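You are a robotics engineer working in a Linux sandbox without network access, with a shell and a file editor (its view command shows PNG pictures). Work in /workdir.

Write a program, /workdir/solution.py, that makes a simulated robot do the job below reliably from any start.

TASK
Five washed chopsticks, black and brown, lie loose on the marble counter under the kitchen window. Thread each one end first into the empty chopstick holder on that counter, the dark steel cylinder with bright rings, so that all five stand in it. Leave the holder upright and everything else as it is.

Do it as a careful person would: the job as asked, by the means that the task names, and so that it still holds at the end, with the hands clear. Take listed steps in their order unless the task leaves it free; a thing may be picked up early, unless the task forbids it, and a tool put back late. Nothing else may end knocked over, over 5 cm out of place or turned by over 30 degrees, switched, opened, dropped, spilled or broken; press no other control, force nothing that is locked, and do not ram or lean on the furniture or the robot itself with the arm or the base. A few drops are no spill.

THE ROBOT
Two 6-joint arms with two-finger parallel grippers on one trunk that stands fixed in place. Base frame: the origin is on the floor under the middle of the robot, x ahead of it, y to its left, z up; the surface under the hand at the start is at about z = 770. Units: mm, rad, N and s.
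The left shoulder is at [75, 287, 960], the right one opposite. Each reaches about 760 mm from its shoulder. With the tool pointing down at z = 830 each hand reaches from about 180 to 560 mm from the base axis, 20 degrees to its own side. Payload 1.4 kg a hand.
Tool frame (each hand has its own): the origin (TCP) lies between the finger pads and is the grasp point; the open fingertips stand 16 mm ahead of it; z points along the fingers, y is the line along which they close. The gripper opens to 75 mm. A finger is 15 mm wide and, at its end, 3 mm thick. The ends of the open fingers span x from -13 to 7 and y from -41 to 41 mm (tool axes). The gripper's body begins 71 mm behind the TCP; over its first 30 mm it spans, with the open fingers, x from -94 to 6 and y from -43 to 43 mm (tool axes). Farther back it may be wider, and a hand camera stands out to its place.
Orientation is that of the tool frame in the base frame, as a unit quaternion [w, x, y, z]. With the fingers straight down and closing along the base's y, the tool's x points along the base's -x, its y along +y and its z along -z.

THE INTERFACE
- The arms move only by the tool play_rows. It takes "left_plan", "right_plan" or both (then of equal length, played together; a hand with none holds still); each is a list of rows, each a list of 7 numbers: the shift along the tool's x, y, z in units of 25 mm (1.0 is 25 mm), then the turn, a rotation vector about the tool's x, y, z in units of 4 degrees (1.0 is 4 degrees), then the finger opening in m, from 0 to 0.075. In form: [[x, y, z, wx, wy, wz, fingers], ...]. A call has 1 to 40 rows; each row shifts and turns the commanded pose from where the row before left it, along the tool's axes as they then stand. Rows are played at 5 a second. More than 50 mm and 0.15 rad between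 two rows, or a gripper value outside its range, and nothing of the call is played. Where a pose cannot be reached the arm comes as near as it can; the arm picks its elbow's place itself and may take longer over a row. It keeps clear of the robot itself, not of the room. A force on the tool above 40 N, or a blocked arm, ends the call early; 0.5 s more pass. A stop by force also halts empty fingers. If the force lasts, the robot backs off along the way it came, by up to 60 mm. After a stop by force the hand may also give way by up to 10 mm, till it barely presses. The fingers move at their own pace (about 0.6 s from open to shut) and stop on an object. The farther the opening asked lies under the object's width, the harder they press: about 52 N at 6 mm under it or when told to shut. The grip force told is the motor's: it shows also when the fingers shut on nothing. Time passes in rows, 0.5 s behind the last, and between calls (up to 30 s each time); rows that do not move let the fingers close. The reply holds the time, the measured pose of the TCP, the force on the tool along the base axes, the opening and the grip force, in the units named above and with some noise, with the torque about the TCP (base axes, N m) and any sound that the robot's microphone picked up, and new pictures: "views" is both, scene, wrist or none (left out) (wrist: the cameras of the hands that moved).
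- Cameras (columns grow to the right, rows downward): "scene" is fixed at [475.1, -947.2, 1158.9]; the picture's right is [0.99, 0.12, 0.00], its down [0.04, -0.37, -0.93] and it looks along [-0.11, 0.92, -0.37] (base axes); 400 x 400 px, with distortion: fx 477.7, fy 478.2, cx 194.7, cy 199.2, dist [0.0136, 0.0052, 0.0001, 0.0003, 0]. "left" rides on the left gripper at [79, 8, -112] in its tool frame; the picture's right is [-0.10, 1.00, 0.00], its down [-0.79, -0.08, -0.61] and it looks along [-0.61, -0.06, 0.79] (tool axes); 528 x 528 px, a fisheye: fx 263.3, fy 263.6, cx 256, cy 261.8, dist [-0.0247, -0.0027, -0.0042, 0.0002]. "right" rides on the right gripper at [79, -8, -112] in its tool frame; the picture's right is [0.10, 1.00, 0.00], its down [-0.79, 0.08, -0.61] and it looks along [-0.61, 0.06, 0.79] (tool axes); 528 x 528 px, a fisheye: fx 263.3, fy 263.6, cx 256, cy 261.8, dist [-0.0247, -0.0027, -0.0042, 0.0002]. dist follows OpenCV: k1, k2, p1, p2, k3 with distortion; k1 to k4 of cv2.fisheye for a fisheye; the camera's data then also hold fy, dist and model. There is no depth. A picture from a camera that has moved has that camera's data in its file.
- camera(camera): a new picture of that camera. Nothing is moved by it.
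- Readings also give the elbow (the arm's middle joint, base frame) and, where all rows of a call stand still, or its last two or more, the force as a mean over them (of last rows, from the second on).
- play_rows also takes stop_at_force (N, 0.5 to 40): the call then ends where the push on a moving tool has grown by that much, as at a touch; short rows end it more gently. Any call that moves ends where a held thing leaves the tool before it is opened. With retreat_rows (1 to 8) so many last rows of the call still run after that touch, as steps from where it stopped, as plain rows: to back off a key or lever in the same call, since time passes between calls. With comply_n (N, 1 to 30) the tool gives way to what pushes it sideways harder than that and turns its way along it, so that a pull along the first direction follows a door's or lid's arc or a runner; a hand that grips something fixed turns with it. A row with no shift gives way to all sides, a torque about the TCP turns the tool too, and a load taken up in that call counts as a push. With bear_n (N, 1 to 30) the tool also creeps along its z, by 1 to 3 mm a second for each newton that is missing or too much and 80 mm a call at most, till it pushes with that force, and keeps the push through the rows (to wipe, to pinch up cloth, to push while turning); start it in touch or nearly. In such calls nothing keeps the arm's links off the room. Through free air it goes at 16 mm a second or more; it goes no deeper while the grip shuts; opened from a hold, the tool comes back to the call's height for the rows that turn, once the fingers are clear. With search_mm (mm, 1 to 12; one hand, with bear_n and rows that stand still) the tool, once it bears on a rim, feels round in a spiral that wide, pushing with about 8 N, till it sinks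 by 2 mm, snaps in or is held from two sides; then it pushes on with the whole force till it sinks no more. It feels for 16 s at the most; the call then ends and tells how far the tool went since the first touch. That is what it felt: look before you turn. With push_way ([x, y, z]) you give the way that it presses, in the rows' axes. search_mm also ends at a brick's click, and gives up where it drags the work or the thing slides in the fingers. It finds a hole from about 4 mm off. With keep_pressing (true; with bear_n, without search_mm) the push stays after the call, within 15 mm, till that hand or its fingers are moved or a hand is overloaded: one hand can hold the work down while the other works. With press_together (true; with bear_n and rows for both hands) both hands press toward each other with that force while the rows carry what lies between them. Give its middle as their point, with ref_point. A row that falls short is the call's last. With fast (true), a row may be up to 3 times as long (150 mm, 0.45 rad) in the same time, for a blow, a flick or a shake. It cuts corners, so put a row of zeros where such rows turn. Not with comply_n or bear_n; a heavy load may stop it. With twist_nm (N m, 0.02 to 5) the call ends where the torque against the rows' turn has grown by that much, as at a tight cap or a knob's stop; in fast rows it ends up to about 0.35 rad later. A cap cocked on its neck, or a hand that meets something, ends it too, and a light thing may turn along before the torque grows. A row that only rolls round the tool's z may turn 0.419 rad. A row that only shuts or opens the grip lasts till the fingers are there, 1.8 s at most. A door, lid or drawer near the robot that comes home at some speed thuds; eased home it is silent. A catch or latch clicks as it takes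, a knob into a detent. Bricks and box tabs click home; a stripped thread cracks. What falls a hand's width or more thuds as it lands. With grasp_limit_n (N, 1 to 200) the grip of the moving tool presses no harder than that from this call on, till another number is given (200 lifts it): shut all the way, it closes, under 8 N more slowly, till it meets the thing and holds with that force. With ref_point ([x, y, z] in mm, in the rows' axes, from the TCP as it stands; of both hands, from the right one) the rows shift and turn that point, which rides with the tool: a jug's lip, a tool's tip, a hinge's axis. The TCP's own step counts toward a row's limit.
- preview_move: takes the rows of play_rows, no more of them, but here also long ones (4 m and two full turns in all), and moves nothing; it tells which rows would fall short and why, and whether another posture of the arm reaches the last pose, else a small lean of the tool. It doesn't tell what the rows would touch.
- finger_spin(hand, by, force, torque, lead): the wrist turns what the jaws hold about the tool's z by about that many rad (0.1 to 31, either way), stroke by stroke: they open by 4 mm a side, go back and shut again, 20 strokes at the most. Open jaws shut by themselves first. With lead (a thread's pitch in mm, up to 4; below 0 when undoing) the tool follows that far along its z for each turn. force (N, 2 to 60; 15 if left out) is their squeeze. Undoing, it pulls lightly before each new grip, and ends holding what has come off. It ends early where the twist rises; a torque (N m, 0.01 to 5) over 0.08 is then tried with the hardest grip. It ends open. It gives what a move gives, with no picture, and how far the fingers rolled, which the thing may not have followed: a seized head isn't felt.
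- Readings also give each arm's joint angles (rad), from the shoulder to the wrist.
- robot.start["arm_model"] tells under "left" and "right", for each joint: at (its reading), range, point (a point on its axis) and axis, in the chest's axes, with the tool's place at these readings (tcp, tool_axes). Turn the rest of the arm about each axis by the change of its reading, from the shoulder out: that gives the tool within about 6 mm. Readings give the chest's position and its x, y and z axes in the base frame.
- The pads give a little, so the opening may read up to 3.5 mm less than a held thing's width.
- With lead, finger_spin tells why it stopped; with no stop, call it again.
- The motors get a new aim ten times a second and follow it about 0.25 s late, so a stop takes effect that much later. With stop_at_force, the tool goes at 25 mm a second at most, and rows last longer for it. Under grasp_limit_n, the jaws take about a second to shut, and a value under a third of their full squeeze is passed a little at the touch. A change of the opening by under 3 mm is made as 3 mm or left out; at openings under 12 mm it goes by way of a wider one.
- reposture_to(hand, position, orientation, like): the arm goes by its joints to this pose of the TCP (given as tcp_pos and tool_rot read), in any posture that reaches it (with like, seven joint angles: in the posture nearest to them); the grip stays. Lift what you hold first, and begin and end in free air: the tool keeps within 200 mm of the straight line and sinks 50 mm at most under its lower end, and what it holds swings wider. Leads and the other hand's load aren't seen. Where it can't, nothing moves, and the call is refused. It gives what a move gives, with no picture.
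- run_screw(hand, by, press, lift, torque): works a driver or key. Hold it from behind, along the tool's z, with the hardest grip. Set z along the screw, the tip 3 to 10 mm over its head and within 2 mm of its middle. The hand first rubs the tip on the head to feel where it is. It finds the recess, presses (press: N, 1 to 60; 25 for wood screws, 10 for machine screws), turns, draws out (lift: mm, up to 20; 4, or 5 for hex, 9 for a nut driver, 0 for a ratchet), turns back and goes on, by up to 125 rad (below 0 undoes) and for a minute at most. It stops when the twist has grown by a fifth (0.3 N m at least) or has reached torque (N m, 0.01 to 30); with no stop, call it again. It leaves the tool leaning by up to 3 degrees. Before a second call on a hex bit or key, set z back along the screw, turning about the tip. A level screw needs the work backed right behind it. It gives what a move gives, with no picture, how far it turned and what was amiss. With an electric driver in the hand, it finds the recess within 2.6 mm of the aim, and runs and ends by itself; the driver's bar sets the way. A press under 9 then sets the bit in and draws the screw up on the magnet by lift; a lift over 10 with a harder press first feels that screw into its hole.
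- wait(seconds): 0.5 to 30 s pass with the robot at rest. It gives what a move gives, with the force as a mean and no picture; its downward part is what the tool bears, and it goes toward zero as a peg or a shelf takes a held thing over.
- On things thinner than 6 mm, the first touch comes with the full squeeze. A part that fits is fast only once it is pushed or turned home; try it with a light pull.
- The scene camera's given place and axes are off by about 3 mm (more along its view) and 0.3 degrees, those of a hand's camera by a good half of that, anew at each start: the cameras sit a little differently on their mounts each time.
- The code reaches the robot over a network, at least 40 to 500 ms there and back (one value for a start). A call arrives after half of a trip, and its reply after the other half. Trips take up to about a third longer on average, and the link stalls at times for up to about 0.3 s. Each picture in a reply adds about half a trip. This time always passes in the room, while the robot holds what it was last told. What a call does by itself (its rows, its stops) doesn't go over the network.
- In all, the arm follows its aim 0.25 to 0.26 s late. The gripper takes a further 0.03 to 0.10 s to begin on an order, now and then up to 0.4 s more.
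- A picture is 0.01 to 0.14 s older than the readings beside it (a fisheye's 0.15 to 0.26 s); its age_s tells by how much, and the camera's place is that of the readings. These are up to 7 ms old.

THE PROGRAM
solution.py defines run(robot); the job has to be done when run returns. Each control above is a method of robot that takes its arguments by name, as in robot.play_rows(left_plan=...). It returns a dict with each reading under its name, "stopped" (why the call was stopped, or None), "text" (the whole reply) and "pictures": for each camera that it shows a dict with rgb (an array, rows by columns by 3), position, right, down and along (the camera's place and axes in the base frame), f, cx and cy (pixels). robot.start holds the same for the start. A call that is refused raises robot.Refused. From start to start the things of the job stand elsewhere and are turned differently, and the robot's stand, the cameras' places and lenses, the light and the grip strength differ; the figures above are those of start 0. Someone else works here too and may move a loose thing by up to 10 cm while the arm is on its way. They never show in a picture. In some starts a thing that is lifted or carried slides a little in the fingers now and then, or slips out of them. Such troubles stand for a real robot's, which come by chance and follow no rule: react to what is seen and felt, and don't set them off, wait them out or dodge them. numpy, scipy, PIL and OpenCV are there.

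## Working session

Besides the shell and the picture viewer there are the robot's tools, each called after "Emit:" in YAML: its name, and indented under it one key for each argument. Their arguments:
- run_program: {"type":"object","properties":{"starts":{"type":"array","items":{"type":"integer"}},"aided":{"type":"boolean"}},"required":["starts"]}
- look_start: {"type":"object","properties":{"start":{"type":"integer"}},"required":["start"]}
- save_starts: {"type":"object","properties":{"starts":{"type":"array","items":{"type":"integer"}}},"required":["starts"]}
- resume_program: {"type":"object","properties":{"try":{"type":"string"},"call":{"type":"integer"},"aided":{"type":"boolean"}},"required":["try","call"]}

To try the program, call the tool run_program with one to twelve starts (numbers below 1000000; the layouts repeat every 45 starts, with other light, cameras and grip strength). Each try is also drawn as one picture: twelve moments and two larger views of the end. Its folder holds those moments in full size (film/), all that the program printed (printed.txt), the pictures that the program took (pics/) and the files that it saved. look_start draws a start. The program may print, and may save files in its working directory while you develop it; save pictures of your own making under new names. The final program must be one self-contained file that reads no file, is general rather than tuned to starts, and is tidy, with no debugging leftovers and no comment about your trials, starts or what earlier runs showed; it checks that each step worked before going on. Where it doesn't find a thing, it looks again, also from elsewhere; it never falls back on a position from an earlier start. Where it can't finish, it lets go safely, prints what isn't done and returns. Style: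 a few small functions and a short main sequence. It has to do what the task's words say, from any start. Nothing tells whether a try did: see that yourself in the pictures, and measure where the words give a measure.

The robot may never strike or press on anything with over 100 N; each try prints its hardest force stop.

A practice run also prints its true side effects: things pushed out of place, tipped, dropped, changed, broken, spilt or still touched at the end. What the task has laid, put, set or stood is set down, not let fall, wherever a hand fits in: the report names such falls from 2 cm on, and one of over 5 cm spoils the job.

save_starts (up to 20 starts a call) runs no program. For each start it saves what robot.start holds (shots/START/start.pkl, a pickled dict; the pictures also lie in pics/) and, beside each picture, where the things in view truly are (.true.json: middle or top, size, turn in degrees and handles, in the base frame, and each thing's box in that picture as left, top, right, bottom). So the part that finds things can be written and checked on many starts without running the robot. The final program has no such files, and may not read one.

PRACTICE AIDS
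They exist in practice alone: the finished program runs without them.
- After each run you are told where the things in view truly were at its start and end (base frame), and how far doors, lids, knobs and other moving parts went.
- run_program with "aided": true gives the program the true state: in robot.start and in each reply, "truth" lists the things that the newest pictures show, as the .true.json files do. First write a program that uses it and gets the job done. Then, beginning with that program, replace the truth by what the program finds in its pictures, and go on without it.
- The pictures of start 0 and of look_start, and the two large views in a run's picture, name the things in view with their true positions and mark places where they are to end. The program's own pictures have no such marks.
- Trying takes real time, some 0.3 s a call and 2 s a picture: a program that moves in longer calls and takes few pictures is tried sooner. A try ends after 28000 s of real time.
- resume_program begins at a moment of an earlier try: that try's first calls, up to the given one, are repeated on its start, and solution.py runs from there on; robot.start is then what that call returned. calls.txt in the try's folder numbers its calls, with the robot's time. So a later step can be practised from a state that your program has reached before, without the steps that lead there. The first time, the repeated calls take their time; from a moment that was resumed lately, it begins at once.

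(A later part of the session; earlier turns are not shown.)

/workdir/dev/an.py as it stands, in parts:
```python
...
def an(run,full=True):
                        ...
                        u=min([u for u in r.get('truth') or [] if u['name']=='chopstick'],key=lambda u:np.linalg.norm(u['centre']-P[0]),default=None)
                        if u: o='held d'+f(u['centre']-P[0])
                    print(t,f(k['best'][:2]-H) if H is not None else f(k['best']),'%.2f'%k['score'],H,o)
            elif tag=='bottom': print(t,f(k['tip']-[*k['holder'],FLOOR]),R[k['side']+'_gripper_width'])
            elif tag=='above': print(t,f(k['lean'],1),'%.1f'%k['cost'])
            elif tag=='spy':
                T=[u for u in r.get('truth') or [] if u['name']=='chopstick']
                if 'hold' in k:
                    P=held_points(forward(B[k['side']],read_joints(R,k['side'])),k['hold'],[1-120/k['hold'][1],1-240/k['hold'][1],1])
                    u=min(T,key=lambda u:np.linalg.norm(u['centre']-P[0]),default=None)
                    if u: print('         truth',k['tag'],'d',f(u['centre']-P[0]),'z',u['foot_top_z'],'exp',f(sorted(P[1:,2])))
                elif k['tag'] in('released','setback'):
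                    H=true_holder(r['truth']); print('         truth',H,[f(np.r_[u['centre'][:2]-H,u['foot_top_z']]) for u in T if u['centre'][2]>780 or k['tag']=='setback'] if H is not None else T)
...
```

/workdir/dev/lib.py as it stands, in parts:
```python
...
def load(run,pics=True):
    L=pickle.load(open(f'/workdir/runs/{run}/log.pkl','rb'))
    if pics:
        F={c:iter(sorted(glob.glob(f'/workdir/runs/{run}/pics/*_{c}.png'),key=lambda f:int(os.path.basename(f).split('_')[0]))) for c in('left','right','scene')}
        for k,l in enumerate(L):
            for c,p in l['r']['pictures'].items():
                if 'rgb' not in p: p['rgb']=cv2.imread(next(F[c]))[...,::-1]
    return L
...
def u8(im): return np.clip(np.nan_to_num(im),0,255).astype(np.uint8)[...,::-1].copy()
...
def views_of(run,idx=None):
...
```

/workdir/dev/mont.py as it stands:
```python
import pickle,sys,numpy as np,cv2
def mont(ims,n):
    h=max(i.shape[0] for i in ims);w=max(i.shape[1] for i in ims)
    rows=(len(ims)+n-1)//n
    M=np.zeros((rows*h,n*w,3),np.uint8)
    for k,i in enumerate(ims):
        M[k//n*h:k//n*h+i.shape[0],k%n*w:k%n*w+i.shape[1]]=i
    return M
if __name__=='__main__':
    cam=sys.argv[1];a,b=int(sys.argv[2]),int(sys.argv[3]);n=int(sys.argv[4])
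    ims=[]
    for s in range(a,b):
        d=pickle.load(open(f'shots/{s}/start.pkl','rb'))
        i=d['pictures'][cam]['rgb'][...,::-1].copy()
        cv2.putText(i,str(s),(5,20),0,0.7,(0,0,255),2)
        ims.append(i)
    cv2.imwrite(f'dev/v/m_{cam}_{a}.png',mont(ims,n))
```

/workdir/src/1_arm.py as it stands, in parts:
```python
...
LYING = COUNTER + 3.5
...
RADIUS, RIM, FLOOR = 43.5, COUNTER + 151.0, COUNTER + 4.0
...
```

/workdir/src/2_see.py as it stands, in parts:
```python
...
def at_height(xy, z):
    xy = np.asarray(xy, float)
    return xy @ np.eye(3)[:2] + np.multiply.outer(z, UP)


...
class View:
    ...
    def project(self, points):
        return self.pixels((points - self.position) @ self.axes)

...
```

Emit:
run_program:
  starts: [10,11,12,13,14,15,16,17,18,19,20,21]

```text
start 10: the program ran to its end; ended at 383 s after 197 calls; force stops 0; side effects: none; picture: runs/011_start10/film.png
truly, at the start (base frame, mm): chopstick middle [323.0, 369.0, 773.0], turned 95.0 degrees; chopstick holder top [640.0, 73.0, 773.0], turned 0.0 degrees; chopstick middle [445.0, 148.0, 773.0], turned -102.0 degrees; chopstick middle [555.0, 276.0, 773.0], turned 83.0 degrees; chopstick middle [452.0, -264.0, 773.0], turned 79.0 degrees; chopstick middle [510.0, -187.0, 773.0], turned -90.0 degrees; cooking oil bottle middle [430.0, 500.0, 920.0], turned -59.0 degrees; chopstick holder middle [640.0, 73.0, 845.0], turned 0.0 degrees; bottle brush middle [655.0, 471.0, 931.0], turned -1.0 degrees; plastic ladle middle [673.0, 437.0, 939.0], turned -1.0 degrees; utensil pot middle [685.0, 470.0, 870.0], turned 0.0 degrees
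truly, at the end (base frame, mm): chopstick middle [657.0, 93.0, 885.0], turned -176.0 degrees; chopstick holder top [640.0, 73.0, 773.0], turned 0.0 degrees; chopstick middle [660.0, 65.0, 883.0], turned 125.0 degrees; chopstick middle [654.0, 55.0, 889.0], turned 140.0 degrees; chopstick middle [633.0, 96.0, 887.0], turned 117.0 degrees; chopstick middle [643.0, 102.0, 887.0], turned 33.0 degrees; plastic ladle middle [673.0, 437.0, 939.0], turned -1.0 degrees; bottle brush middle [655.0, 471.0, 931.0], turned -1.0 degrees; cooking oil bottle middle [430.0, 500.0, 920.0], turned -59.0 degrees; chopstick holder middle [640.0, 73.0, 845.0], turned 0.0 degrees; utensil pot middle [685.0, 470.0, 870.0], turned 0.0 degrees; dough slab middle [400.0, -530.0, 781.0], turned 0.0 degrees; noodle machine gap dial middle [580.0, -591.0, 875.0], turned to 0.0 degrees (shut 0.0, open 120.0)
truly, parts that move: noodle machine gap dial turns from 0 (shut) to 120 (open) degrees: 0 at the start, 0 to 0 on the way, 0 at the end; first kitchen window slides from 0 (shut) to 535 (open) mm: 0 at the start, 0 to 0 on the way, 0 at the end; oil cupboard door turns from 0 (shut) to 100 (open) degrees: 0 at the start, 0 to 0 on the way, 0 at the end; pan drawer slides from 0 (shut) to 499 (open) mm: 0 at the start, 0 to 0 on the way, 0 at the end
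Setback: the fingers did not shut on one chopstick
Done: all chopsticks stand in the holder.

start 11: the program ran to its end; ended at 348 s after 178 calls; force stops 0; side effects: none; picture: runs/011_start11/film.png
truly, at the start (base frame, mm): chopstick middle [307.0, 200.0, 773.0], turned -77.0 degrees; chopstick holder top [572.0, 40.0, 773.0], turned 0.0 degrees; chopstick middle [382.0, 240.0, 773.0], turned 90.0 degrees; chopstick middle [523.0, 288.0, 773.0], turned 141.0 degrees; chopstick middle [348.0, -306.0, 773.0], turned 57.0 degrees; chopstick middle [503.0, -197.0, 773.0], turned -120.0 degrees; chopstick holder middle [572.0, 40.0, 845.0], turned 0.0 degrees; cooking oil bottle middle [430.0, 500.0, 920.0], turned -59.0 degrees; bottle brush middle [655.0, 471.0, 931.0], turned -1.0 degrees; plastic ladle middle [673.0, 437.0, 939.0], turned -1.0 degrees; dough slab middle [400.0, -530.0, 781.0], turned 0.0 degrees
truly, at the end (base frame, mm): chopstick middle [582.0, 13.0, 888.0], turned -10.0 degrees; chopstick holder top [572.0, 40.0, 773.0], turned 0.0 degrees; chopstick middle [590.0, 32.0, 883.0], turned 138.0 degrees; chopstick middle [584.0, 25.0, 890.0], turned -28.0 degrees; chopstick middle [575.0, 66.0, 886.0], turned 34.0 degrees; chopstick middle [595.0, 50.0, 886.0], turned 52.0 degrees; chopstick holder middle [572.0, 40.0, 845.0], turned 0.0 degrees; plastic ladle middle [673.0, 437.0, 939.0], turned -1.0 degrees; bottle brush middle [655.0, 471.0, 931.0], turned -1.0 degrees; cooking oil bottle middle [430.0, 500.0, 920.0], turned -59.0 degrees; dough slab middle [400.0, -530.0, 781.0], turned 0.0 degrees; utensil pot middle [685.0, 470.0, 870.0], turned 0.0 degrees; noodle machine gap dial middle [580.0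, -591.0, 875.0], turned to 0.0 degrees (shut 0.0, open 120.0)
truly, parts that move: noodle machine gap dial turns from 0 (shut) to 120 (open) degrees: 0 at the start, 0 to 0 on the way, 0 at the end; pan drawer slides from 0 (shut) to 499 (open) mm: 0 at the start, 0 to 0 on the way, 0 at the end; noodle machine roller turns from 0 (shut) to 360 (open) degrees: 0 at the start, 0 to 0 on the way, 0 at the end; plate cupboard door turns from 0 (shut) to 100 (open) degrees: 0 at the start, 0 to 0 on the way, 0 at the end; first kitchen window slides from 0 (shut) to 535 (open) mm: 0 at the start, 0 to 0 on the way, 0 at the end
Done: all chopsticks stand in the holder.

start 12: the program ran to its end; ended at 347 s after 178 calls; force stops 0; side effects: none; picture: runs/011_start12/film.png
truly, at the start (base frame, mm): chopstick middle [390.0, 289.0, 773.0], turned -31.0 degrees; chopstick holder top [702.0, -10.0, 773.0], turned 0.0 degrees; chopstick middle [508.0, 79.0, 773.0], turned -160.0 degrees; chopstick middle [660.0, 192.0, 773.0], turned -12.0 degrees; chopstick middle [486.0, -409.0, 773.0], turned 100.0 degrees; chopstick middle [572.0, -270.0, 773.0], turned -90.0 degrees; cooking oil bottle middle [430.0, 450.0, 920.0], turned -59.0 degrees; bottle brush middle [655.0, 421.0, 931.0], turned -1.0 degrees; plastic ladle middle [673.0, 387.0, 939.0], turned -1.0 degrees; chopstick holder middle [702.0, -10.0, 845.0], turned 0.0 degrees
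truly, at the end (base frame, mm): chopstick middle [718.0, 14.0, 887.0], turned 3.0 degrees; chopstick holder top [702.0, -10.0, 773.0], turned 0.0 degrees; chopstick middle [697.0, -29.0, 882.0], turned -115.0 degrees; chopstick middle [701.0, -16.0, 892.0], turned 120.0 degrees; chopstick middle [722.0, 1.0, 888.0], turned 89.0 degrees; chopstick middle [714.0, 5.0, 884.0], turned 89.0 degrees; bottle brush middle [655.0, 421.0, 931.0], turned -1.0 degrees; cooking oil bottle middle [430.0, 450.0, 920.0], turned -59.0 degrees; plastic ladle middle [673.0, 387.0, 939.0], turned -1.0 degrees; utensil pot middle [685.0, 420.0, 870.0], turned 0.0 degrees; chopstick holder middle [702.0, -10.0, 845.0], turned 0.0 degrees
truly, parts that move: first kitchen window slides from 0 (shut) to 535 (open) mm: 0 at the start, 0 to 0 on the way, 0 at the end; noodle machine gap dial turns from 0 (shut) to 120 (open) degrees: 0 at the start, 0 to 0 on the way, 0 at the end; pan drawer slides from 0 (shut) to 499 (open) mm: 0 at the start, 0 to 0 on the way, 0 at the end; noodle machine roller turns from 0 (shut) to 360 (open) degrees: 0 at the start, 0 to 0 on the way, 0 at the end
Done: all chopsticks stand in the holder.

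start 13: the program ran to its end; ended at 390 s after 173 calls; force stops 0; side effects: none; picture: runs/011_start13/film.png
truly, at the start (base frame, mm): chopstick middle [332.0, 271.0, 773.0], turned 121.0 degrees; chopstick holder top [640.0, 84.0, 773.0], turned 0.0 degrees; chopstick middle [455.0, 261.0, 773.0], turned 92.0 degrees; chopstick middle [616.0, 246.0, 773.0], turned -159.0 degrees; chopstick middle [414.0, -245.0, 773.0], turned 99.0 degrees; chopstick middle [474.0, -209.0, 773.0], turned -82.0 degrees; cooking oil bottle middle [430.0, 500.0, 920.0], turned -59.0 degrees; bottle brush middle [655.0, 471.0, 931.0], turned -1.0 degrees; plastic ladle middle [673.0, 437.0, 939.0], turned -1.0 degrees; chopstick holder middle [640.0, 84.0, 845.0], turned 0.0 degrees
truly, at the end (base frame, mm): chopstick middle [657.0, 106.0, 886.0], turned -179.0 degrees; chopstick holder top [640.0, 84.0, 773.0], turned 0.0 degrees; chopstick middle [662.0, 71.0, 886.0], turned 124.0 degrees; chopstick middle [647.0, 67.0, 883.0], turned -67.0 degrees; chopstick middle [643.0, 106.0, 883.0], turned -128.0 degrees; chopstick middle [637.0, 109.0, 886.0], turned -129.0 degrees; plastic ladle middle [673.0, 437.0, 939.0], turned -1.0 degrees; bottle brush middle [655.0, 471.0, 931.0], turned -1.0 degrees; chopstick holder middle [640.0, 84.0, 845.0], turned 0.0 degrees; cooking oil bottle middle [430.0, 500.0, 920.0], turned -59.0 degrees; dough slab middle [400.0, -530.0, 781.0], turned 0.0 degrees; utensil pot middle [685.0, 470.0, 870.0], turned 0.0 degrees; noodle machine gap dial middle [580.0, -591.0, 875.0], turned to 0.0 degrees (shut 0.0, open 120.0)
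truly, parts that move: noodle machine gap dial turns from 0 (shut) to 120 (open) degrees: 0 at the start, 0 to 0 on the way, 0 at the end; first kitchen window slides from 0 (shut) to 535 (open) mm: 0 at the start, 0 to 0 on the way, 0 at the end; pan drawer slides from 0 (shut) to 499 (open) mm: 0 at the start, 0 to 0 on the way, 0 at the end
Done: all chopsticks stand in the holder.

start 14: the program ran to its end; ended at 330 s after 157 calls; force stops 0; side effects: none; picture: runs/011_start14/film.png
truly, at the start (base frame, mm): chopstick middle [321.0, 282.0, 773.0], turned -91.0 degrees; chopstick holder top [615.0, 40.0, 773.0], turned 0.0 degrees; chopstick middle [441.0, 162.0, 773.0], turned 74.0 degrees; chopstick middle [547.0, 228.0, 773.0], turned -106.0 degrees; chopstick middle [380.0, -310.0, 773.0], turned -97.0 degrees; chopstick middle [551.0, -212.0, 773.0], turned 89.0 degrees; chopstick holder middle [615.0, 40.0, 845.0], turned 0.0 degrees; cooking oil bottle middle [480.0, 500.0, 920.0], turned -59.0 degrees
truly, at the end (base frame, mm): chopstick middle [621.0, 32.0, 890.0], turned -58.0 degrees; chopstick holder top [615.0, 40.0, 773.0], turned 0.0 degrees; chopstick middle [636.0, 60.0, 887.0], turned -9.0 degrees; chopstick middle [620.0, 22.0, 883.0], turned -101.0 degrees; chopstick middle [627.0, 62.0, 886.0], turned -167.0 degrees; chopstick middle [638.0, 32.0, 884.0], turned -159.0 degrees; cooking oil bottle middle [480.0, 500.0, 920.0], turned -59.0 degrees; chopstick holder middle [615.0, 40.0, 845.0], turned 0.0 degrees; bottle brush middle [705.0, 471.0, 931.0], turned -1.0 degrees; plastic ladle middle [723.0, 437.0, 939.0], turned -1.0 degrees; dough slab middle [450.0, -530.0, 781.0], turned 0.0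 degrees; utensil pot middle [735.0, 470.0, 870.0], turned 0.0 degrees
truly, parts that move: noodle machine gap dial turns from 0 (shut) to 120 (open) degrees: 0 at the start, 0 to 0 on the way, 0 at the end; pan drawer slides from 0 (shut) to 499 (open) mm: 0 at the start, 0 to 0 on the way, 0 at the end; noodle machine crank turns from 0 (shut) to 360 (open) degrees: 0 at the start, 0 to 0 on the way, 0 at the end; first kitchen window slides from 0 (shut) to 535 (open) mm: 0 at the start, 0 to 0 on the way, 0 at the end; plate cupboard door turns from 0 (shut) to 100 (open) degrees: 0 at the start, 0 to 0 on the way, 0 at the end
Done: all chopsticks stand in the holder.

start 15: the program ran to its end; ended at 365 s after 180 calls; force stops 0; side effects: none; picture: runs/011_start15/film.png
truly, at the start (base frame, mm): chopstick middle [374.0, 220.0, 773.0], turned -114.0 degrees; chopstick holder top [740.0, 90.0, 773.0], turned 0.0 degrees; chopstick middle [507.0, 227.0, 773.0], turned -101.0 degrees; chopstick middle [640.0, 181.0, 773.0], turned -100.0 degrees; chopstick middle [478.0, -192.0, 773.0], turned -163.0 degrees; chopstick middle [610.0, -170.0, 773.0], turned -90.0 degrees; cooking oil bottle middle [430.0, 550.0, 920.0], turned -59.0 degrees; bottle brush middle [655.0, 521.0, 931.0], turned -1.0 degrees; plastic ladle middle [673.0, 487.0, 939.0], turned -1.0 degrees
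truly, at the end (base frame, mm): chopstick middle [766.0, 74.0, 890.0], turned -59.0 degrees; chopstick holder top [740.0, 90.0, 773.0], turned 0.0 degrees; chopstick middle [728.0, 115.0, 887.0], turned -96.0 degrees; chopstick middle [759.0, 90.0, 883.0], turned -152.0 degrees; chopstick middle [742.0, 79.0, 886.0], turned 91.0 degrees; chopstick middle [728.0, 74.0, 885.0], turned -128.0 degrees; plastic ladle middle [673.0, 487.0, 939.0], turned -1.0 degrees; bottle brush middle [655.0, 521.0, 931.0], turned -1.0 degrees; cooking oil bottle middle [430.0, 550.0, 920.0], turned -59.0 degrees; dough slab middle [400.0, -480.0, 781.0], turned 0.0 degrees; chopstick holder middle [740.0, 90.0, 845.0], turned 0.0 degrees; noodle machine gap dial middle [580.0, -541.0, 875.0], turned to 0.0 degrees (shut 0.0, open 120.0); utensil pot middle [685.0, 520.0, 870.0], turned 0.0 degrees
truly, parts that move: noodle machine gap dial turns from 0 (shut) to 120 (open) degrees: 0 at the start, 0 to 0 on the way, 0 at the end; spring scale pan slides from -1 (shut) to 22 (open) mm: 0 at the start, 0 to 0 on the way, 0 at the end; first kitchen window slides from 0 (shut) to 535 (open) mm: 0 at the start, 0 to 0 on the way, 0 at the end; pan drawer slides from 0 (shut) to 499 (open) mm: 0 at the start, 0 to 0 on the way, 0 at the end; noodle machine crank turns from 0 (shut) to 360 (open) degrees: 0 at the start, 0 to 0 on the way, 0 at the end; plate cupboard door turns from 0 (shut) to 100 (open) degrees: 0 at the start, 0 to 0 on the way, 0 at the end
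Done: all chopsticks stand in the holder.

start 16: the program ran to its end; ended at 370 s after 180 calls; force stops 0; side effects: none; picture: runs/011_start16/film.png
truly, at the start (base frame, mm): chopstick middle [299.0, 141.0, 773.0], turned -106.0 degrees; chopstick holder top [606.0, 40.0, 773.0], turned 0.0 degrees; chopstick middle [416.0, 240.0, 773.0], turned 90.0 degrees; chopstick middle [530.0, 272.0, 773.0], turned 120.0 degrees; chopstick middle [383.0, -236.0, 773.0], turned 115.0 degrees; chopstick middle [502.0, -156.0, 773.0], turned 93.0 degrees; chopstick holder middle [606.0, 40.0, 845.0], turned 0.0 degrees; cooking oil bottle middle [430.0, 500.0, 920.0], turned -59.0 degrees; bottle brush middle [655.0, 471.0, 931.0], turned -1.0 degrees; plastic ladle middle [673.0, 437.0, 939.0], turned -1.0 degrees; utensil pot middle [685.0, 470.0, 870.0], turned 0.0 degrees
truly, at the end (base frame, mm): chopstick middle [619.0, 27.0, 883.0], turned 145.0 degrees; chopstick holder top [606.0, 40.0, 773.0], turned 0.0 degrees; chopstick middle [598.0, 14.0, 887.0], turned 126.0 degrees; chopstick middle [621.0, 33.0, 884.0], turned -36.0 degrees; chopstick middle [593.0, 58.0, 884.0], turned 92.0 degrees; chopstick middle [631.0, 37.0, 887.0], turned -172.0 degrees; plastic ladle middle [673.0, 437.0, 939.0], turned -1.0 degrees; bottle brush middle [655.0, 471.0, 931.0], turned -1.0 degrees; cooking oil bottle middle [430.0, 500.0, 920.0], turned -59.0 degrees; chopstick holder middle [606.0, 40.0, 845.0], turned 0.0 degrees; utensil pot middle [685.0, 470.0, 870.0], turned 0.0 degrees; dough slab middle [400.0, -530.0, 781.0], turned 0.0 degrees; noodle machine gap dial middle [580.0, -591.0, 875.0], turned to 0.0 degrees (shut 0.0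, open 120.0)
truly, parts that move: noodle machine gap dial turns from 0 (shut) to 120 (open) degrees: 0 at the start, 0 to 0 on the way, 0 at the end; pan drawer slides from 0 (shut) to 499 (open) mm: 0 at the start, 0 to 0 on the way, 0 at the end; first kitchen window slides from 0 (shut) to 535 (open) mm: 0 at the start, 0 to 0 on the way, 0 at the end
Done: all chopsticks stand in the holder.

start 17: the program ran to its end; ended at 430 s after 186 calls; force stops 0; side effects: none; picture: runs/011_start17/film.png
truly, at the start (base frame, mm): chopstick middle [374.0, 258.0, 773.0], turned 16.0 degrees; chopstick holder top [640.0, -37.0, 773.0], turned 0.0 degrees; chopstick middle [453.0, 76.0, 773.0], turned 75.0 degrees; chopstick middle [640.0, 169.0, 773.0], turned 166.0 degrees; chopstick middle [431.0, -367.0, 773.0], turned 115.0 degrees; chopstick middle [510.0, -297.0, 773.0], turned -90.0 degrees; cooking oil bottle middle [430.0, 500.0, 920.0], turned -59.0 degrees; bottle brush middle [655.0, 471.0, 931.0], turned -1.0 degrees; chopstick holder middle [640.0, -37.0, 845.0], turned 0.0 degrees; plastic ladle middle [673.0, 437.0, 939.0], turned -1.0 degrees; utensil pot middle [685.0, 470.0, 870.0], turned 0.0 degrees
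truly, at the end (base frame, mm): chopstick middle [631.0, -61.0, 887.0], turned -58.0 degrees; chopstick holder top [640.0, -37.0, 773.0], turned 0.0 degrees; chopstick middle [649.0, -55.0, 882.0], turned -86.0 degrees; chopstick middle [643.0, -25.0, 885.0], turned 74.0 degrees; chopstick middle [646.0, -19.0, 883.0], turned 48.0 degrees; chopstick middle [658.0, -16.0, 886.0], turned -2.0 degrees; plastic ladle middle [673.0, 437.0, 939.0], turned -1.0 degrees; bottle brush middle [655.0, 471.0, 931.0], turned -1.0 degrees; cooking oil bottle middle [430.0, 500.0, 920.0], turned -59.0 degrees; chopstick holder middle [640.0, -37.0, 845.0], turned 0.0 degrees; dough slab middle [400.0, -530.0, 781.0], turned 0.0 degrees; utensil pot middle [685.0, 470.0, 870.0], turned 0.0 degrees; noodle machine gap dial middle [580.0, -591.0, 875.0], turned to 0.0 degrees (shut 0.0, open 120.0)
truly, parts that move: noodle machine gap dial turns from 0 (shut) to 120 (open) degrees: 0 at the start, 0 to 0 on the way, 0 at the end; noodle machine roller turns from 0 (shut) to 360 (open) degrees: 0 at the start, 0 to 0 on the way, 0 at the end; pan drawer slides from 0 (shut) to 499 (open) mm: 0 at the start, 0 to 0 on the way, 0 at the end; noodle machine crank turns from 0 (shut) to 360 (open) degrees: 0 at the start, 0 to 0 on the way, 0 at the end; first kitchen window slides from 0 (shut) to 535 (open) mm: 0 at the start, 0 to 0 on the way, 0 at the end
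Done: all chopsticks stand in the holder.

start 18: the program ran to its end; ended at 343 s after 165 calls; force stops 0; side effects: none; picture: runs/011_start18/film.png
truly, at the start (base frame, mm): chopstick middle [358.0, 242.0, 773.0], turned -97.0 degrees; chopstick holder top [721.0, 40.0, 773.0], turned 0.0 degrees; chopstick middle [531.0, 240.0, 773.0], turned 90.0 degrees; chopstick middle [608.0, 131.0, 773.0], turned 92.0 degrees; chopstick middle [496.0, -241.0, 773.0], turned -87.0 degrees; chopstick middle [591.0, -220.0, 773.0], turned -90.0 degrees; cooking oil bottle middle [430.0, 500.0, 920.0], turned -59.0 degrees; chopstick holder middle [721.0, 40.0, 845.0], turned 0.0 degrees
truly, at the end (base frame, mm): chopstick middle [715.0, 63.0, 885.0], turned 59.0 degrees; chopstick holder top [721.0, 40.0, 773.0], turned 0.0 degrees; chopstick middle [721.0, 61.0, 883.0], turned -121.0 degrees; chopstick middle [716.0, 22.0, 882.0], turned -99.0 degrees; chopstick middle [713.0, 51.0, 886.0], turned 150.0 degrees; chopstick middle [718.0, 46.0, 887.0], turned 138.0 degrees; plastic ladle middle [673.0, 437.0, 939.0], turned -1.0 degrees; bottle brush middle [655.0, 471.0, 931.0], turned -1.0 degrees; cooking oil bottle middle [430.0, 500.0, 920.0], turned -59.0 degrees; chopstick holder middle [721.0, 40.0, 845.0], turned 0.0 degrees; utensil pot middle [685.0, 470.0, 870.0], turned 0.0 degrees; dough slab middle [400.0, -530.0, 781.0], turned 0.0 degrees; noodle machine gap dial middle [580.0, -591.0, 875.0], turned to 0.0 degrees (shut 0.0, open 120.0)
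truly, parts that move: noodle machine gap dial turns from 0 (shut) to 120 (open) degrees: 0 at the start, 0 to 0 on the way, 0 at the end; first kitchen window slides from 0 (shut) to 535 (open) mm: 0 at the start, 0 to 0 on the way, 0 at the end; pan drawer slides from 0 (shut) to 499 (open) mm: 0 at the start, 0 to 0 on the way, 0 at the end; noodle machine crank turns from 0 (shut) to 360 (open) degrees: 0 at the start, 0 to 0 on the way, 0 at the end
Done: all chopsticks stand in the holder.

start 19: the program ran to its end; ended at 393 s after 179 calls; force stops 0; side effects: none; picture: runs/011_start19/film.png
truly, at the start (base frame, mm): chopstick middle [345.0, 172.0, 773.0], turned -75.0 degrees; chopstick holder top [640.0, -54.0, 773.0], turned 0.0 degrees; chopstick middle [445.0, 93.0, 773.0], turned -89.0 degrees; chopstick middle [601.0, 104.0, 773.0], turned -159.0 degrees; chopstick middle [422.0, -372.0, 773.0], turned -107.0 degrees; chopstick middle [510.0, -314.0, 773.0], turned -90.0 degrees; chopstick holder middle [640.0, -54.0, 845.0], turned 0.0 degrees; cooking oil bottle middle [430.0, 450.0, 920.0], turned -59.0 degrees
truly, at the end (base frame, mm): chopstick middle [654.0, -47.0, 886.0], turned -10.0 degrees; chopstick holder top [640.0, -54.0, 773.0], turned 0.0 degrees; chopstick middle [656.0, -65.0, 884.0], turned 126.0 degrees; chopstick middle [624.0, -36.0, 887.0], turned 110.0 degrees; chopstick middle [665.0, -62.0, 886.0], turned 27.0 degrees; chopstick middle [670.0, -52.0, 891.0], turned 31.0 degrees; bottle brush middle [655.0, 421.0, 931.0], turned -1.0 degrees; cooking oil bottle middle [430.0, 450.0, 920.0], turned -59.0 degrees; plastic ladle middle [673.0, 387.0, 939.0], turned -1.0 degrees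; chopstick holder middle [640.0, -54.0, 845.0], turned 0.0 degrees; utensil pot middle [685.0, 420.0, 870.0], turned 0.0 degrees
truly, parts that move: noodle machine gap dial turns from 0 (shut) to 120 (open) degrees: 0 at the start, 0 to 0 on the way, 0 at the end; pan drawer slides from 0 (shut) to 499 (open) mm: 0 at the start, 0 to 0 on the way, 0 at the end; noodle machine crank turns from 0 (shut) to 360 (open) degrees: 0 at the start, 0 to 0 on the way, 0 at the end; first kitchen window slides from 0 (shut) to 535 (open) mm: 0 at the start, 0 to 0 on the way, 0 at the end; noodle machine roller turns from 0 (shut) to 360 (open) degrees: 0 at the start, 0 to 0 on the way, 0 at the end
Done: all chopsticks stand in the holder.

start 20: the program ran to its end; ended at 369 s after 177 calls; force stops 0; side effects: none; picture: runs/011_start20/film.png
truly, at the start (base frame, mm): chopstick middle [342.0, 111.0, 773.0], turned -69.0 degrees; chopstick holder top [640.0, -13.0, 773.0], turned 0.0 degrees; chopstick middle [450.0, 187.0, 773.0], turned 90.0 degrees; chopstick middle [589.0, 270.0, 773.0], turned 25.0 degrees; chopstick middle [414.0, -264.0, 773.0], turned 98.0 degrees; chopstick middle [499.0, -245.0, 773.0], turned 91.0 degrees; chopstick holder middle [640.0, -13.0, 845.0], turned 0.0 degrees; cooking oil bottle middle [430.0, 500.0, 920.0], turned -59.0 degrees; dough slab middle [400.0, -530.0, 781.0], turned 0.0 degrees
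truly, at the end (base frame, mm): chopstick middle [658.0, -3.0, 885.0], turned 35.0 degrees; chopstick holder top [640.0, -13.0, 773.0], turned 0.0 degrees; chopstick middle [640.0, -37.0, 884.0], turned 128.0 degrees; chopstick middle [631.0, -31.0, 883.0], turned 91.0 degrees; chopstick middle [656.0, -10.0, 885.0], turned -145.0 degrees; chopstick middle [667.0, -8.0, 889.0], turned -159.0 degrees; plastic ladle middle [673.0, 437.0, 939.0], turned -1.0 degrees; bottle brush middle [655.0, 471.0, 931.0], turned -1.0 degrees; cooking oil bottle middle [430.0, 500.0, 920.0], turned -59.0 degrees; chopstick holder middle [640.0, -13.0, 845.0], turned 0.0 degrees; utensil pot middle [685.0, 470.0, 870.0], turned 0.0 degrees; dough slab middle [400.0, -530.0, 781.0], turned 0.0 degrees; noodle machine gap dial middle [580.0, -591.0, 875.0], turned to 0.0 degrees (shut 0.0, open 120.0)
truly, parts that move: noodle machine gap dial turns from 0 (shut) to 120 (open) degrees: 0 at the start, 0 to 0 on the way, 0 at the end; pan drawer slides from 0 (shut) to 499 (open) mm: 0 at the start, 0 to 0 on the way, 0 at the end; noodle machine crank turns from 0 (shut) to 360 (open) degrees: 0 at the start, 0 to 0 on the way, 0 at the end; first kitchen window slides from 0 (shut) to 535 (open) mm: 0 at the start, 0 to 0 on the way, 0 at the end
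Done: all chopsticks stand in the holder.

start 21: the program ran to its end; ended at 348 s after 185 calls; force stops 0; side effects: none; picture: runs/011_start21/film.png
truly, at the start (base frame, mm): chopstick middle [360.0, 252.0, 773.0], turned 151.0 degrees; chopstick holder top [713.0, 40.0, 773.0], turned 0.0 degrees; chopstick middle [492.0, 209.0, 773.0], turned -93.0 degrees; chopstick middle [634.0, 253.0, 773.0], turned -14.0 degrees; chopstick middle [503.0, -267.0, 773.0], turned 87.0 degrees; chopstick middle [583.0, -220.0, 773.0], turned -90.0 degrees; cooking oil bottle middle [430.0, 500.0, 920.0], turned -59.0 degrees; bottle brush middle [655.0, 471.0, 931.0], turned -1.0 degrees; dough slab middle [400.0, -530.0, 781.0], turned 0.0 degrees; plastic ladle middle [673.0, 437.0, 939.0], turned -1.0 degrees
truly, at the end (base frame, mm): chopstick middle [690.0, 27.0, 887.0], turned 81.0 degrees; chopstick holder top [713.0, 40.0, 773.0], turned 0.0 degrees; chopstick middle [732.0, 33.0, 884.0], turned -13.0 degrees; chopstick middle [705.0, 32.0, 886.0], turned 60.0 degrees; chopstick middle [696.0, 54.0, 884.0], turned 108.0 degrees; chopstick middle [694.0, 42.0, 886.0], turned 136.0 degrees; plastic ladle middle [673.0, 437.0, 939.0], turned -1.0 degrees; bottle brush middle [655.0, 471.0, 931.0], turned -1.0 degrees; cooking oil bottle middle [430.0, 500.0, 920.0], turned -59.0 degrees; chopstick holder middle [713.0, 40.0, 845.0], turned 0.0 degrees; utensil pot middle [685.0, 470.0, 870.0], turned 0.0 degrees; dough slab middle [400.0, -530.0, 781.0], turned 0.0 degrees; noodle machine gap dial middle [580.0, -591.0, 875.0], turned to 0.0 degrees (shut 0.0, open 120.0)
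truly, parts that move: noodle machine gap dial turns from 0 (shut) to 120 (open) degrees: 0 at the start, 0 to 0 on the way, 0 at the end; first kitchen window slides from 0 (shut) to 535 (open) mm: 0 at the start, 0 to 0 on the way, 0 at the end; noodle machine roller turns from 0 (shut) to 360 (open) degrees: 0 at the start, 0 to 0 on the way, 0 at the end; noodle machine crank turns from 0 (shut) to 360 (open) degrees: 0 at the start, 0 to 0 on the way, 0 at the end; pan drawer slides from 0 (shut) to 499 (open) mm: 0 at the start, 0 to 0 on the way, 0 at the end
Done: all chopsticks stand in the holder.
```

```bash
cd /workdir; cp -r src dev/src_011; python dev/an.py 011_start10 | cut -c1-220; cat > dev/stats.py <<'E'
exec(open('/workdir/dev/lib.py').read())
import re
for run in sys.argv[1:]:
    L=load(run,False); hs=[];to=[];bo=[];sc=[];hp=[];w=[];txt=[];rooms=[]; sup=None
    for i,l in enumerate(L):
        r=l['r']
        if 'left_joint angles' in r: R=r
        for line in r.get('text','').split('\n'):
            if line and l['name'] in('play_rows','wait') and not line.startswith(('left_','right_','clock','chest')) and 'joints allow' not in line: txt.append((i,line[:150]))
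        st=any(t=='stock' for t,_ in l['notes'])
        for t,k in l['notes']:
            if t=='hover' and k['seen']: hs.append(np.abs(k['seen'][0][0]-k['ends'][0]).max())
            if t=='touch': to.append(k['off'][2])
            if t=='bottom': bo.append(k['tip'][2]-FLOOR)
            if t=='holder' and not st: sc.append(k['score']); hp.append(k['best'][:2])
            if t in('shut','lifted','bottom'): w.append(R[k['side']+'_gripper_width'])
            if t=='travel': rooms.append(k['room'])
            if t=='stock' and sup is None: sup=k['support']
            if t=='setback': txt.append((i,k['why']))
    g=lambda a:np.round(a).astype(int).tolist()
    print(run,'sup',sup,'hov',g(hs),'touch',g(to),'bot',g(bo),'score %.2f'%min(sc),'spread',g(np.ptp(hp,axis=0)),'w',min(w),max(w),'room',g(min(rooms)),txt)
E
python dev/stats.py $(ls runs | grep ^011)
```

```text
== 011_start10 198 calls
 20  33s builds  {'left': '[-0.1 -0.1 -0.2 1.0 -1.2 -2.0]', 'right': '[-0.1 -0.0 -0.0 1.7 0.7 -1.5]'}
 20  33s stock  [639 71] ['[470 264 418 29]', '[506 -305 510 -66]', '[569 393 540 154]', '[475 -149 428 -384]', '[334 249 311 488]'] [9 9 6 8 9]
 20  33s pick  left [470 264 418 29] [25 0] 218.0 0.7
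 22  56s hover  1  shift[-1 1]
 27  63s touch  [1 -1 -5] [4 1 1]
 28  65s shut  5.0;  29  68s lifted  5.0
 30  68s holder  [642 70 -2] 1.52 None 
 31  74s above  [0.5 -0.9] 0.0
011_start10 sup [9 9 6 8 9] hov [1, 3, 3, 5, 5, 1] touch [1, 0, -4, -3, 8, 7] bot [7, 6, 1, 6, 5] score 1.45 spread [4, 8] w 0.0 5.0 room 9 [(121, 'the fingers did not shut on one chopstick')]
011_start11 sup [7 8 9 8 7] hov [5, 3, 11, 2, 4, 3] touch [-4, -1, -1, -1, -2, -1, -2] bot [8, 4, 11, 6, 1] score 1.48 spread [2, 2] w 4.8 5.1 room 18 []
011_start12 sup [8 8 8 9 8] hov [3, 2, 3, 5, 5, 3] touch [0, 0, -2, 1, 4, 5, 0] bot [8, 10, 7, 9, 3] score 1.47 spread [4, 2] w 4.9 4.9 room 12 []
011_start13 sup [8 7 7 6 9] hov [3, 2, 1, 3, 2, 6] touch [-1, -1, 0, -1, -2, -3, -2] bot [2, 8, 10, 3, 3] score 1.32 spread [5, 4] w 4.8 4.8 room 21 []
011_start14 sup [7 8 5 8 9] hov [5, 6, 4, 3, 1] touch [0, 4, -2, 0, 0] bot [7, 3, 6, 6, 4] score 1.49 spread [1, 6] w 4.8 4.8 room 4 []
011_start15 sup [8 7 9 8 4] hov [3, 4, 4, 5, 1, 7] touch [-1, -2, 6, 1, -1, -1, 0] bot [7, 6, 6, 6, 2] score 1.33 spread [6, 5] w 4.8 4.8 room 12 []
011_start16 sup [ 5 10  8  5  9] hov [2, 3, 3, 8, 2, 3] touch [-3, -2, -2, 1, -3, -2, -3] bot [4, 2, 0, 9, -1] score 1.40 spread [4, 7] w 4.8 5.0 room 15 []
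011_start17 sup [ 8  7 10  7  4] hov [7, 2, 4, 2, 4, 14] touch [-3, -6, -4, -5, -2, 1, -2] bot [4, 0, 0, 3, 8] score 1.36 spread [6, 4] w 4.8 5.0 room 13 []
011_start18 sup [ 9  7  9 10  9] hov [5, 3, 1, 6, 11] touch [2, -1, 2, -4, 0] bot [7, 8, 3, 5, 13] score 1.31 spread [4, 4] w 5.0 5.0 room 12 []
011_start19 sup [ 7  7  9  7 10] hov [6, 11, 3, 4, 4, 10] touch [-1, -2, -4, -2, 1, 0, 5] bot [6, 14, 1, 7, 8] score 1.40 spread [5, 6] w 5.0 5.0 room 20 []
011_start20 sup [9 7 9 6 8] hov [13, 2, 3, 3, 4, 8] touch [0, 0, -1, -1, -2, -2, -1] bot [11, 0, 2, 6, 2] score 1.45 spread [1, 2] w 4.8 4.8 room 23 []
011_start21 sup [8 9 8 8 6] hov [3, 2, 5, 3, 5, 4] touch [-1, -3, -1, 0, -1, 0, 0] bot [5, 4, 10, 2, 2] score 1.35 spread [8, 4] w 4.8 4.8 room 11 []Traceback (most recent call last):
  File "/workdir/dev/an.py", line 53, in <module>
    for run in sys.argv[1:]: an(run)
                             ~~^^^^^
  File "/workdir/dev/an.py", line 38, in an
    P=held_points(forward(B[last['side']],read_joints(R,last['side'])),last['hold'],[1-120/last['hold'][1],1-240/last['hold'][1],1])
TypeError: held_points() takes 2 positional arguments but 3 were given
```

```bash
cd /workdir && sed -i "s/last\['hold'\],\[1-120\/last\['hold'\]\[1\],1-240\/last\['hold'\]\[1\],1\])/last['hold'])[[3,6,0]]/; s/k\['hold'\],\[1-120\/k\['hold'\]\[1\],1-240\/k\['hold'\]\[1\],1\])/k['hold'])[[3,6,0]]/" dev/an.py && python dev/an.py 011_start10 | cut -c1-220 | sed -n '/pick/,$p' | awk '$1>100' | head -40; cat > /tmp/v.py <<'E'
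exec(open('/workdir/dev/lib.py').read())
V=views_of('011_start10',range(110,165)); L=load('011_start10')
ims=[]
for k,v in V.items():
    if 'hover' in v.tags:
        n=[n for t,n in L[k[0]]['notes'] if t=='hover'][0]
        im=u8(v.lens['rgb'])
        for e,c in ((n['ends'],(0,255,0)),(n['seen'][0],(0,0,255))):
            for p in v.project(at_height(np.linspace(e[0],e[1],13),LYING)): cv2.circle(im,(int(p[1]),int(p[0])),2,c,-1)
        ims.append(im)
sc=[u8(l['r']['pictures']['scene']['rgb']) for l in L[1:] if 'scene' in l['r']['pictures']]
ims.append(cv2.resize(sc[0],(528,528)))
cv2.imwrite('/workdir/dev/v/a.png',np.hstack(ims))
E
python /tmp/v.py
```

```text
101 202s holder  [642 73 -1] 1.48 None 
102 207s above  [-0.0 1.0] 0.0
103 207s holder  [641 74 0] 1.48 None 
105 211s holder  [641 74 0] 1.47 None 
111 221s bottom  [5 -14 6] 5.0
114 230s pick  left [540 154 569 393] [25 -24] 218.0 2.2
116 235s hover  1  shift[2 5]
120 242s touch  [2 -1 -5] [1 -0 8]
121 243s shut  0.0; 121 243s setback  the fingers did not shut on one chopstickTraceback (most recent call last):
  File "/workdir/dev/an.py", line 53, in <module>
    for run in sys.argv[1:]: an(run)
                             ~~^^^^^
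  File "/workdir/dev/an.py", line 51, in an
    H=true_holder(r['truth']); print('         truth',H,[f(np.r_[u['centre'][:2]-H,u['foot_top_z']]) for u in T if u['centre'][2]>780 or k['tag']=='setback'] if H is not None else T)
                  ~^^^^^^^^^
KeyError: 'truth'
```

View /workdir/dev/v/a.png

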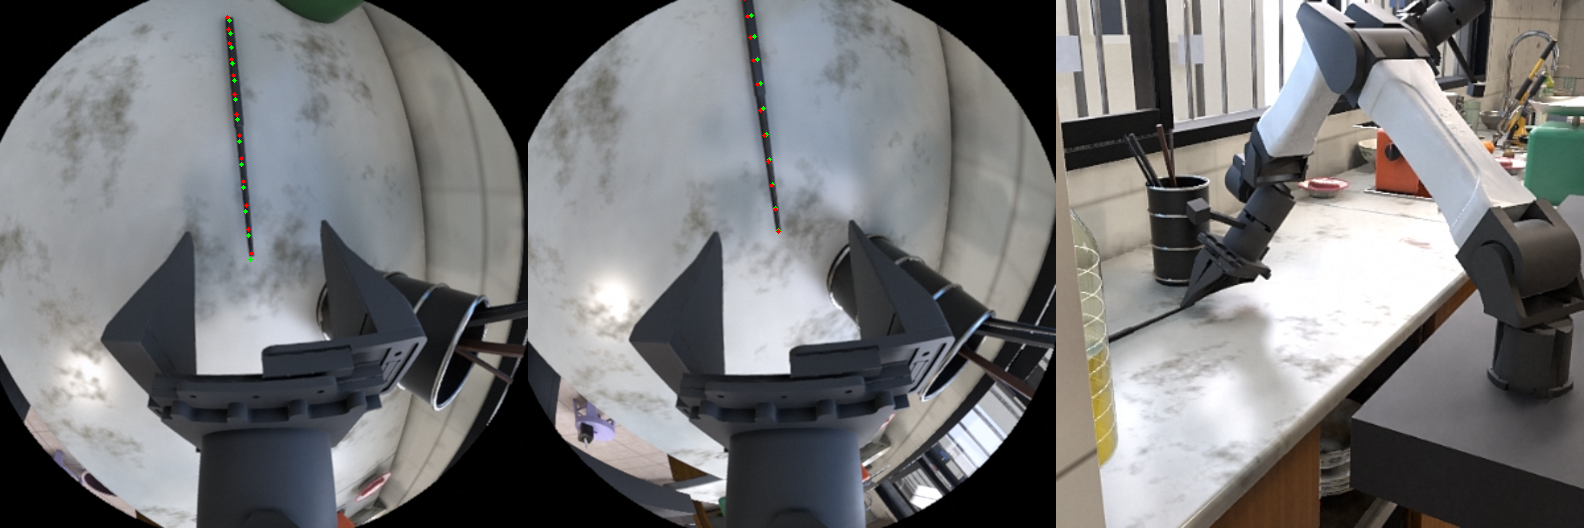

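```bash
cd /workdir && cat > /tmp/t.py <<'E'
exec(open('/workdir/dev/lib.py').read())
LAY=pickle.load(open('/workdir/dev/lay.pkl','rb'))
for run in sorted(os.listdir('runs')):
    if run[:3] in('008','009','011'):
        L=load(run,False); lay=LAY[int(run.split('start')[1])%45]
        k=[k for l in L for t,k in l['notes'] if t=='stock'][0]
        print(run,(k['holder']-lay['holder']).round(),[int(min(np.linalg.norm(e.mean(0)-u.mean(0)) for u in lay['sticks'])) for e in k['lying']])
E
python /tmp/t.py; ls runs/011_start10; cat runs/011_start10/calls.txt | head -3
```

```text
008_start0 [1. 4.] [4, 1, 3, 1, 1]
008_start1 [ 1. -3.] [6, 0, 1, 3, 3]
009_start2 [ 0. -2.] [2, 0, 1, 1, 1]
009_start3 [ 0. -2.] [1, 1, 0, 0, 1]
009_start4 [ 0. -1.] [3, 3, 1, 1, 1]
009_start5 [ 1. -2.] [0, 1, 1, 0, 1]
009_start6 [ 1. -1.] [1, 0, 0, 0, 0]
009_start7 [-1.  1.] [1, 1, 1, 0, 1]
009_start8 [ 0. -2.] [2, 1, 2, 0]
009_start9 [-2.  0.] [2, 1, 1, 1, 2]
011_start10 [-1. -2.] [1, 2, 2, 2, 0]
011_start11 [1. 1.] [3, 2, 4, 1, 1]
011_start12 [-2. -2.] [1, 4, 1, 2, 3]
011_start13 [-3.  4.] [4, 5, 2, 1, 3]
011_start14 [0. 0.] [4, 1, 5, 0, 0]
011_start15 [ 1. -1.] [3, 1, 1, 3, 3]
011_start16 [ 1. -4.] [4, 2, 2, 7, 1]
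011_start17 [ 1. -5.] [1, 3, 2, 1, 4]
011_start18 [1. 0.] [2, 1, 1, 0, 0]
011_start19 [0. 1.] [0, 0, 2, 0, 2]
011_start20 [-1.  2.] [0, 6, 3, 2, 5]
011_start21 [-1. -2.] [2, 4, 2, 3, 4]
calls.txt
film
film.png
log.pkl
pics
printed.txt
solution.py
1 1.8 s play_rows
2 1.9 s camera
3 4.4 s play_rows
```

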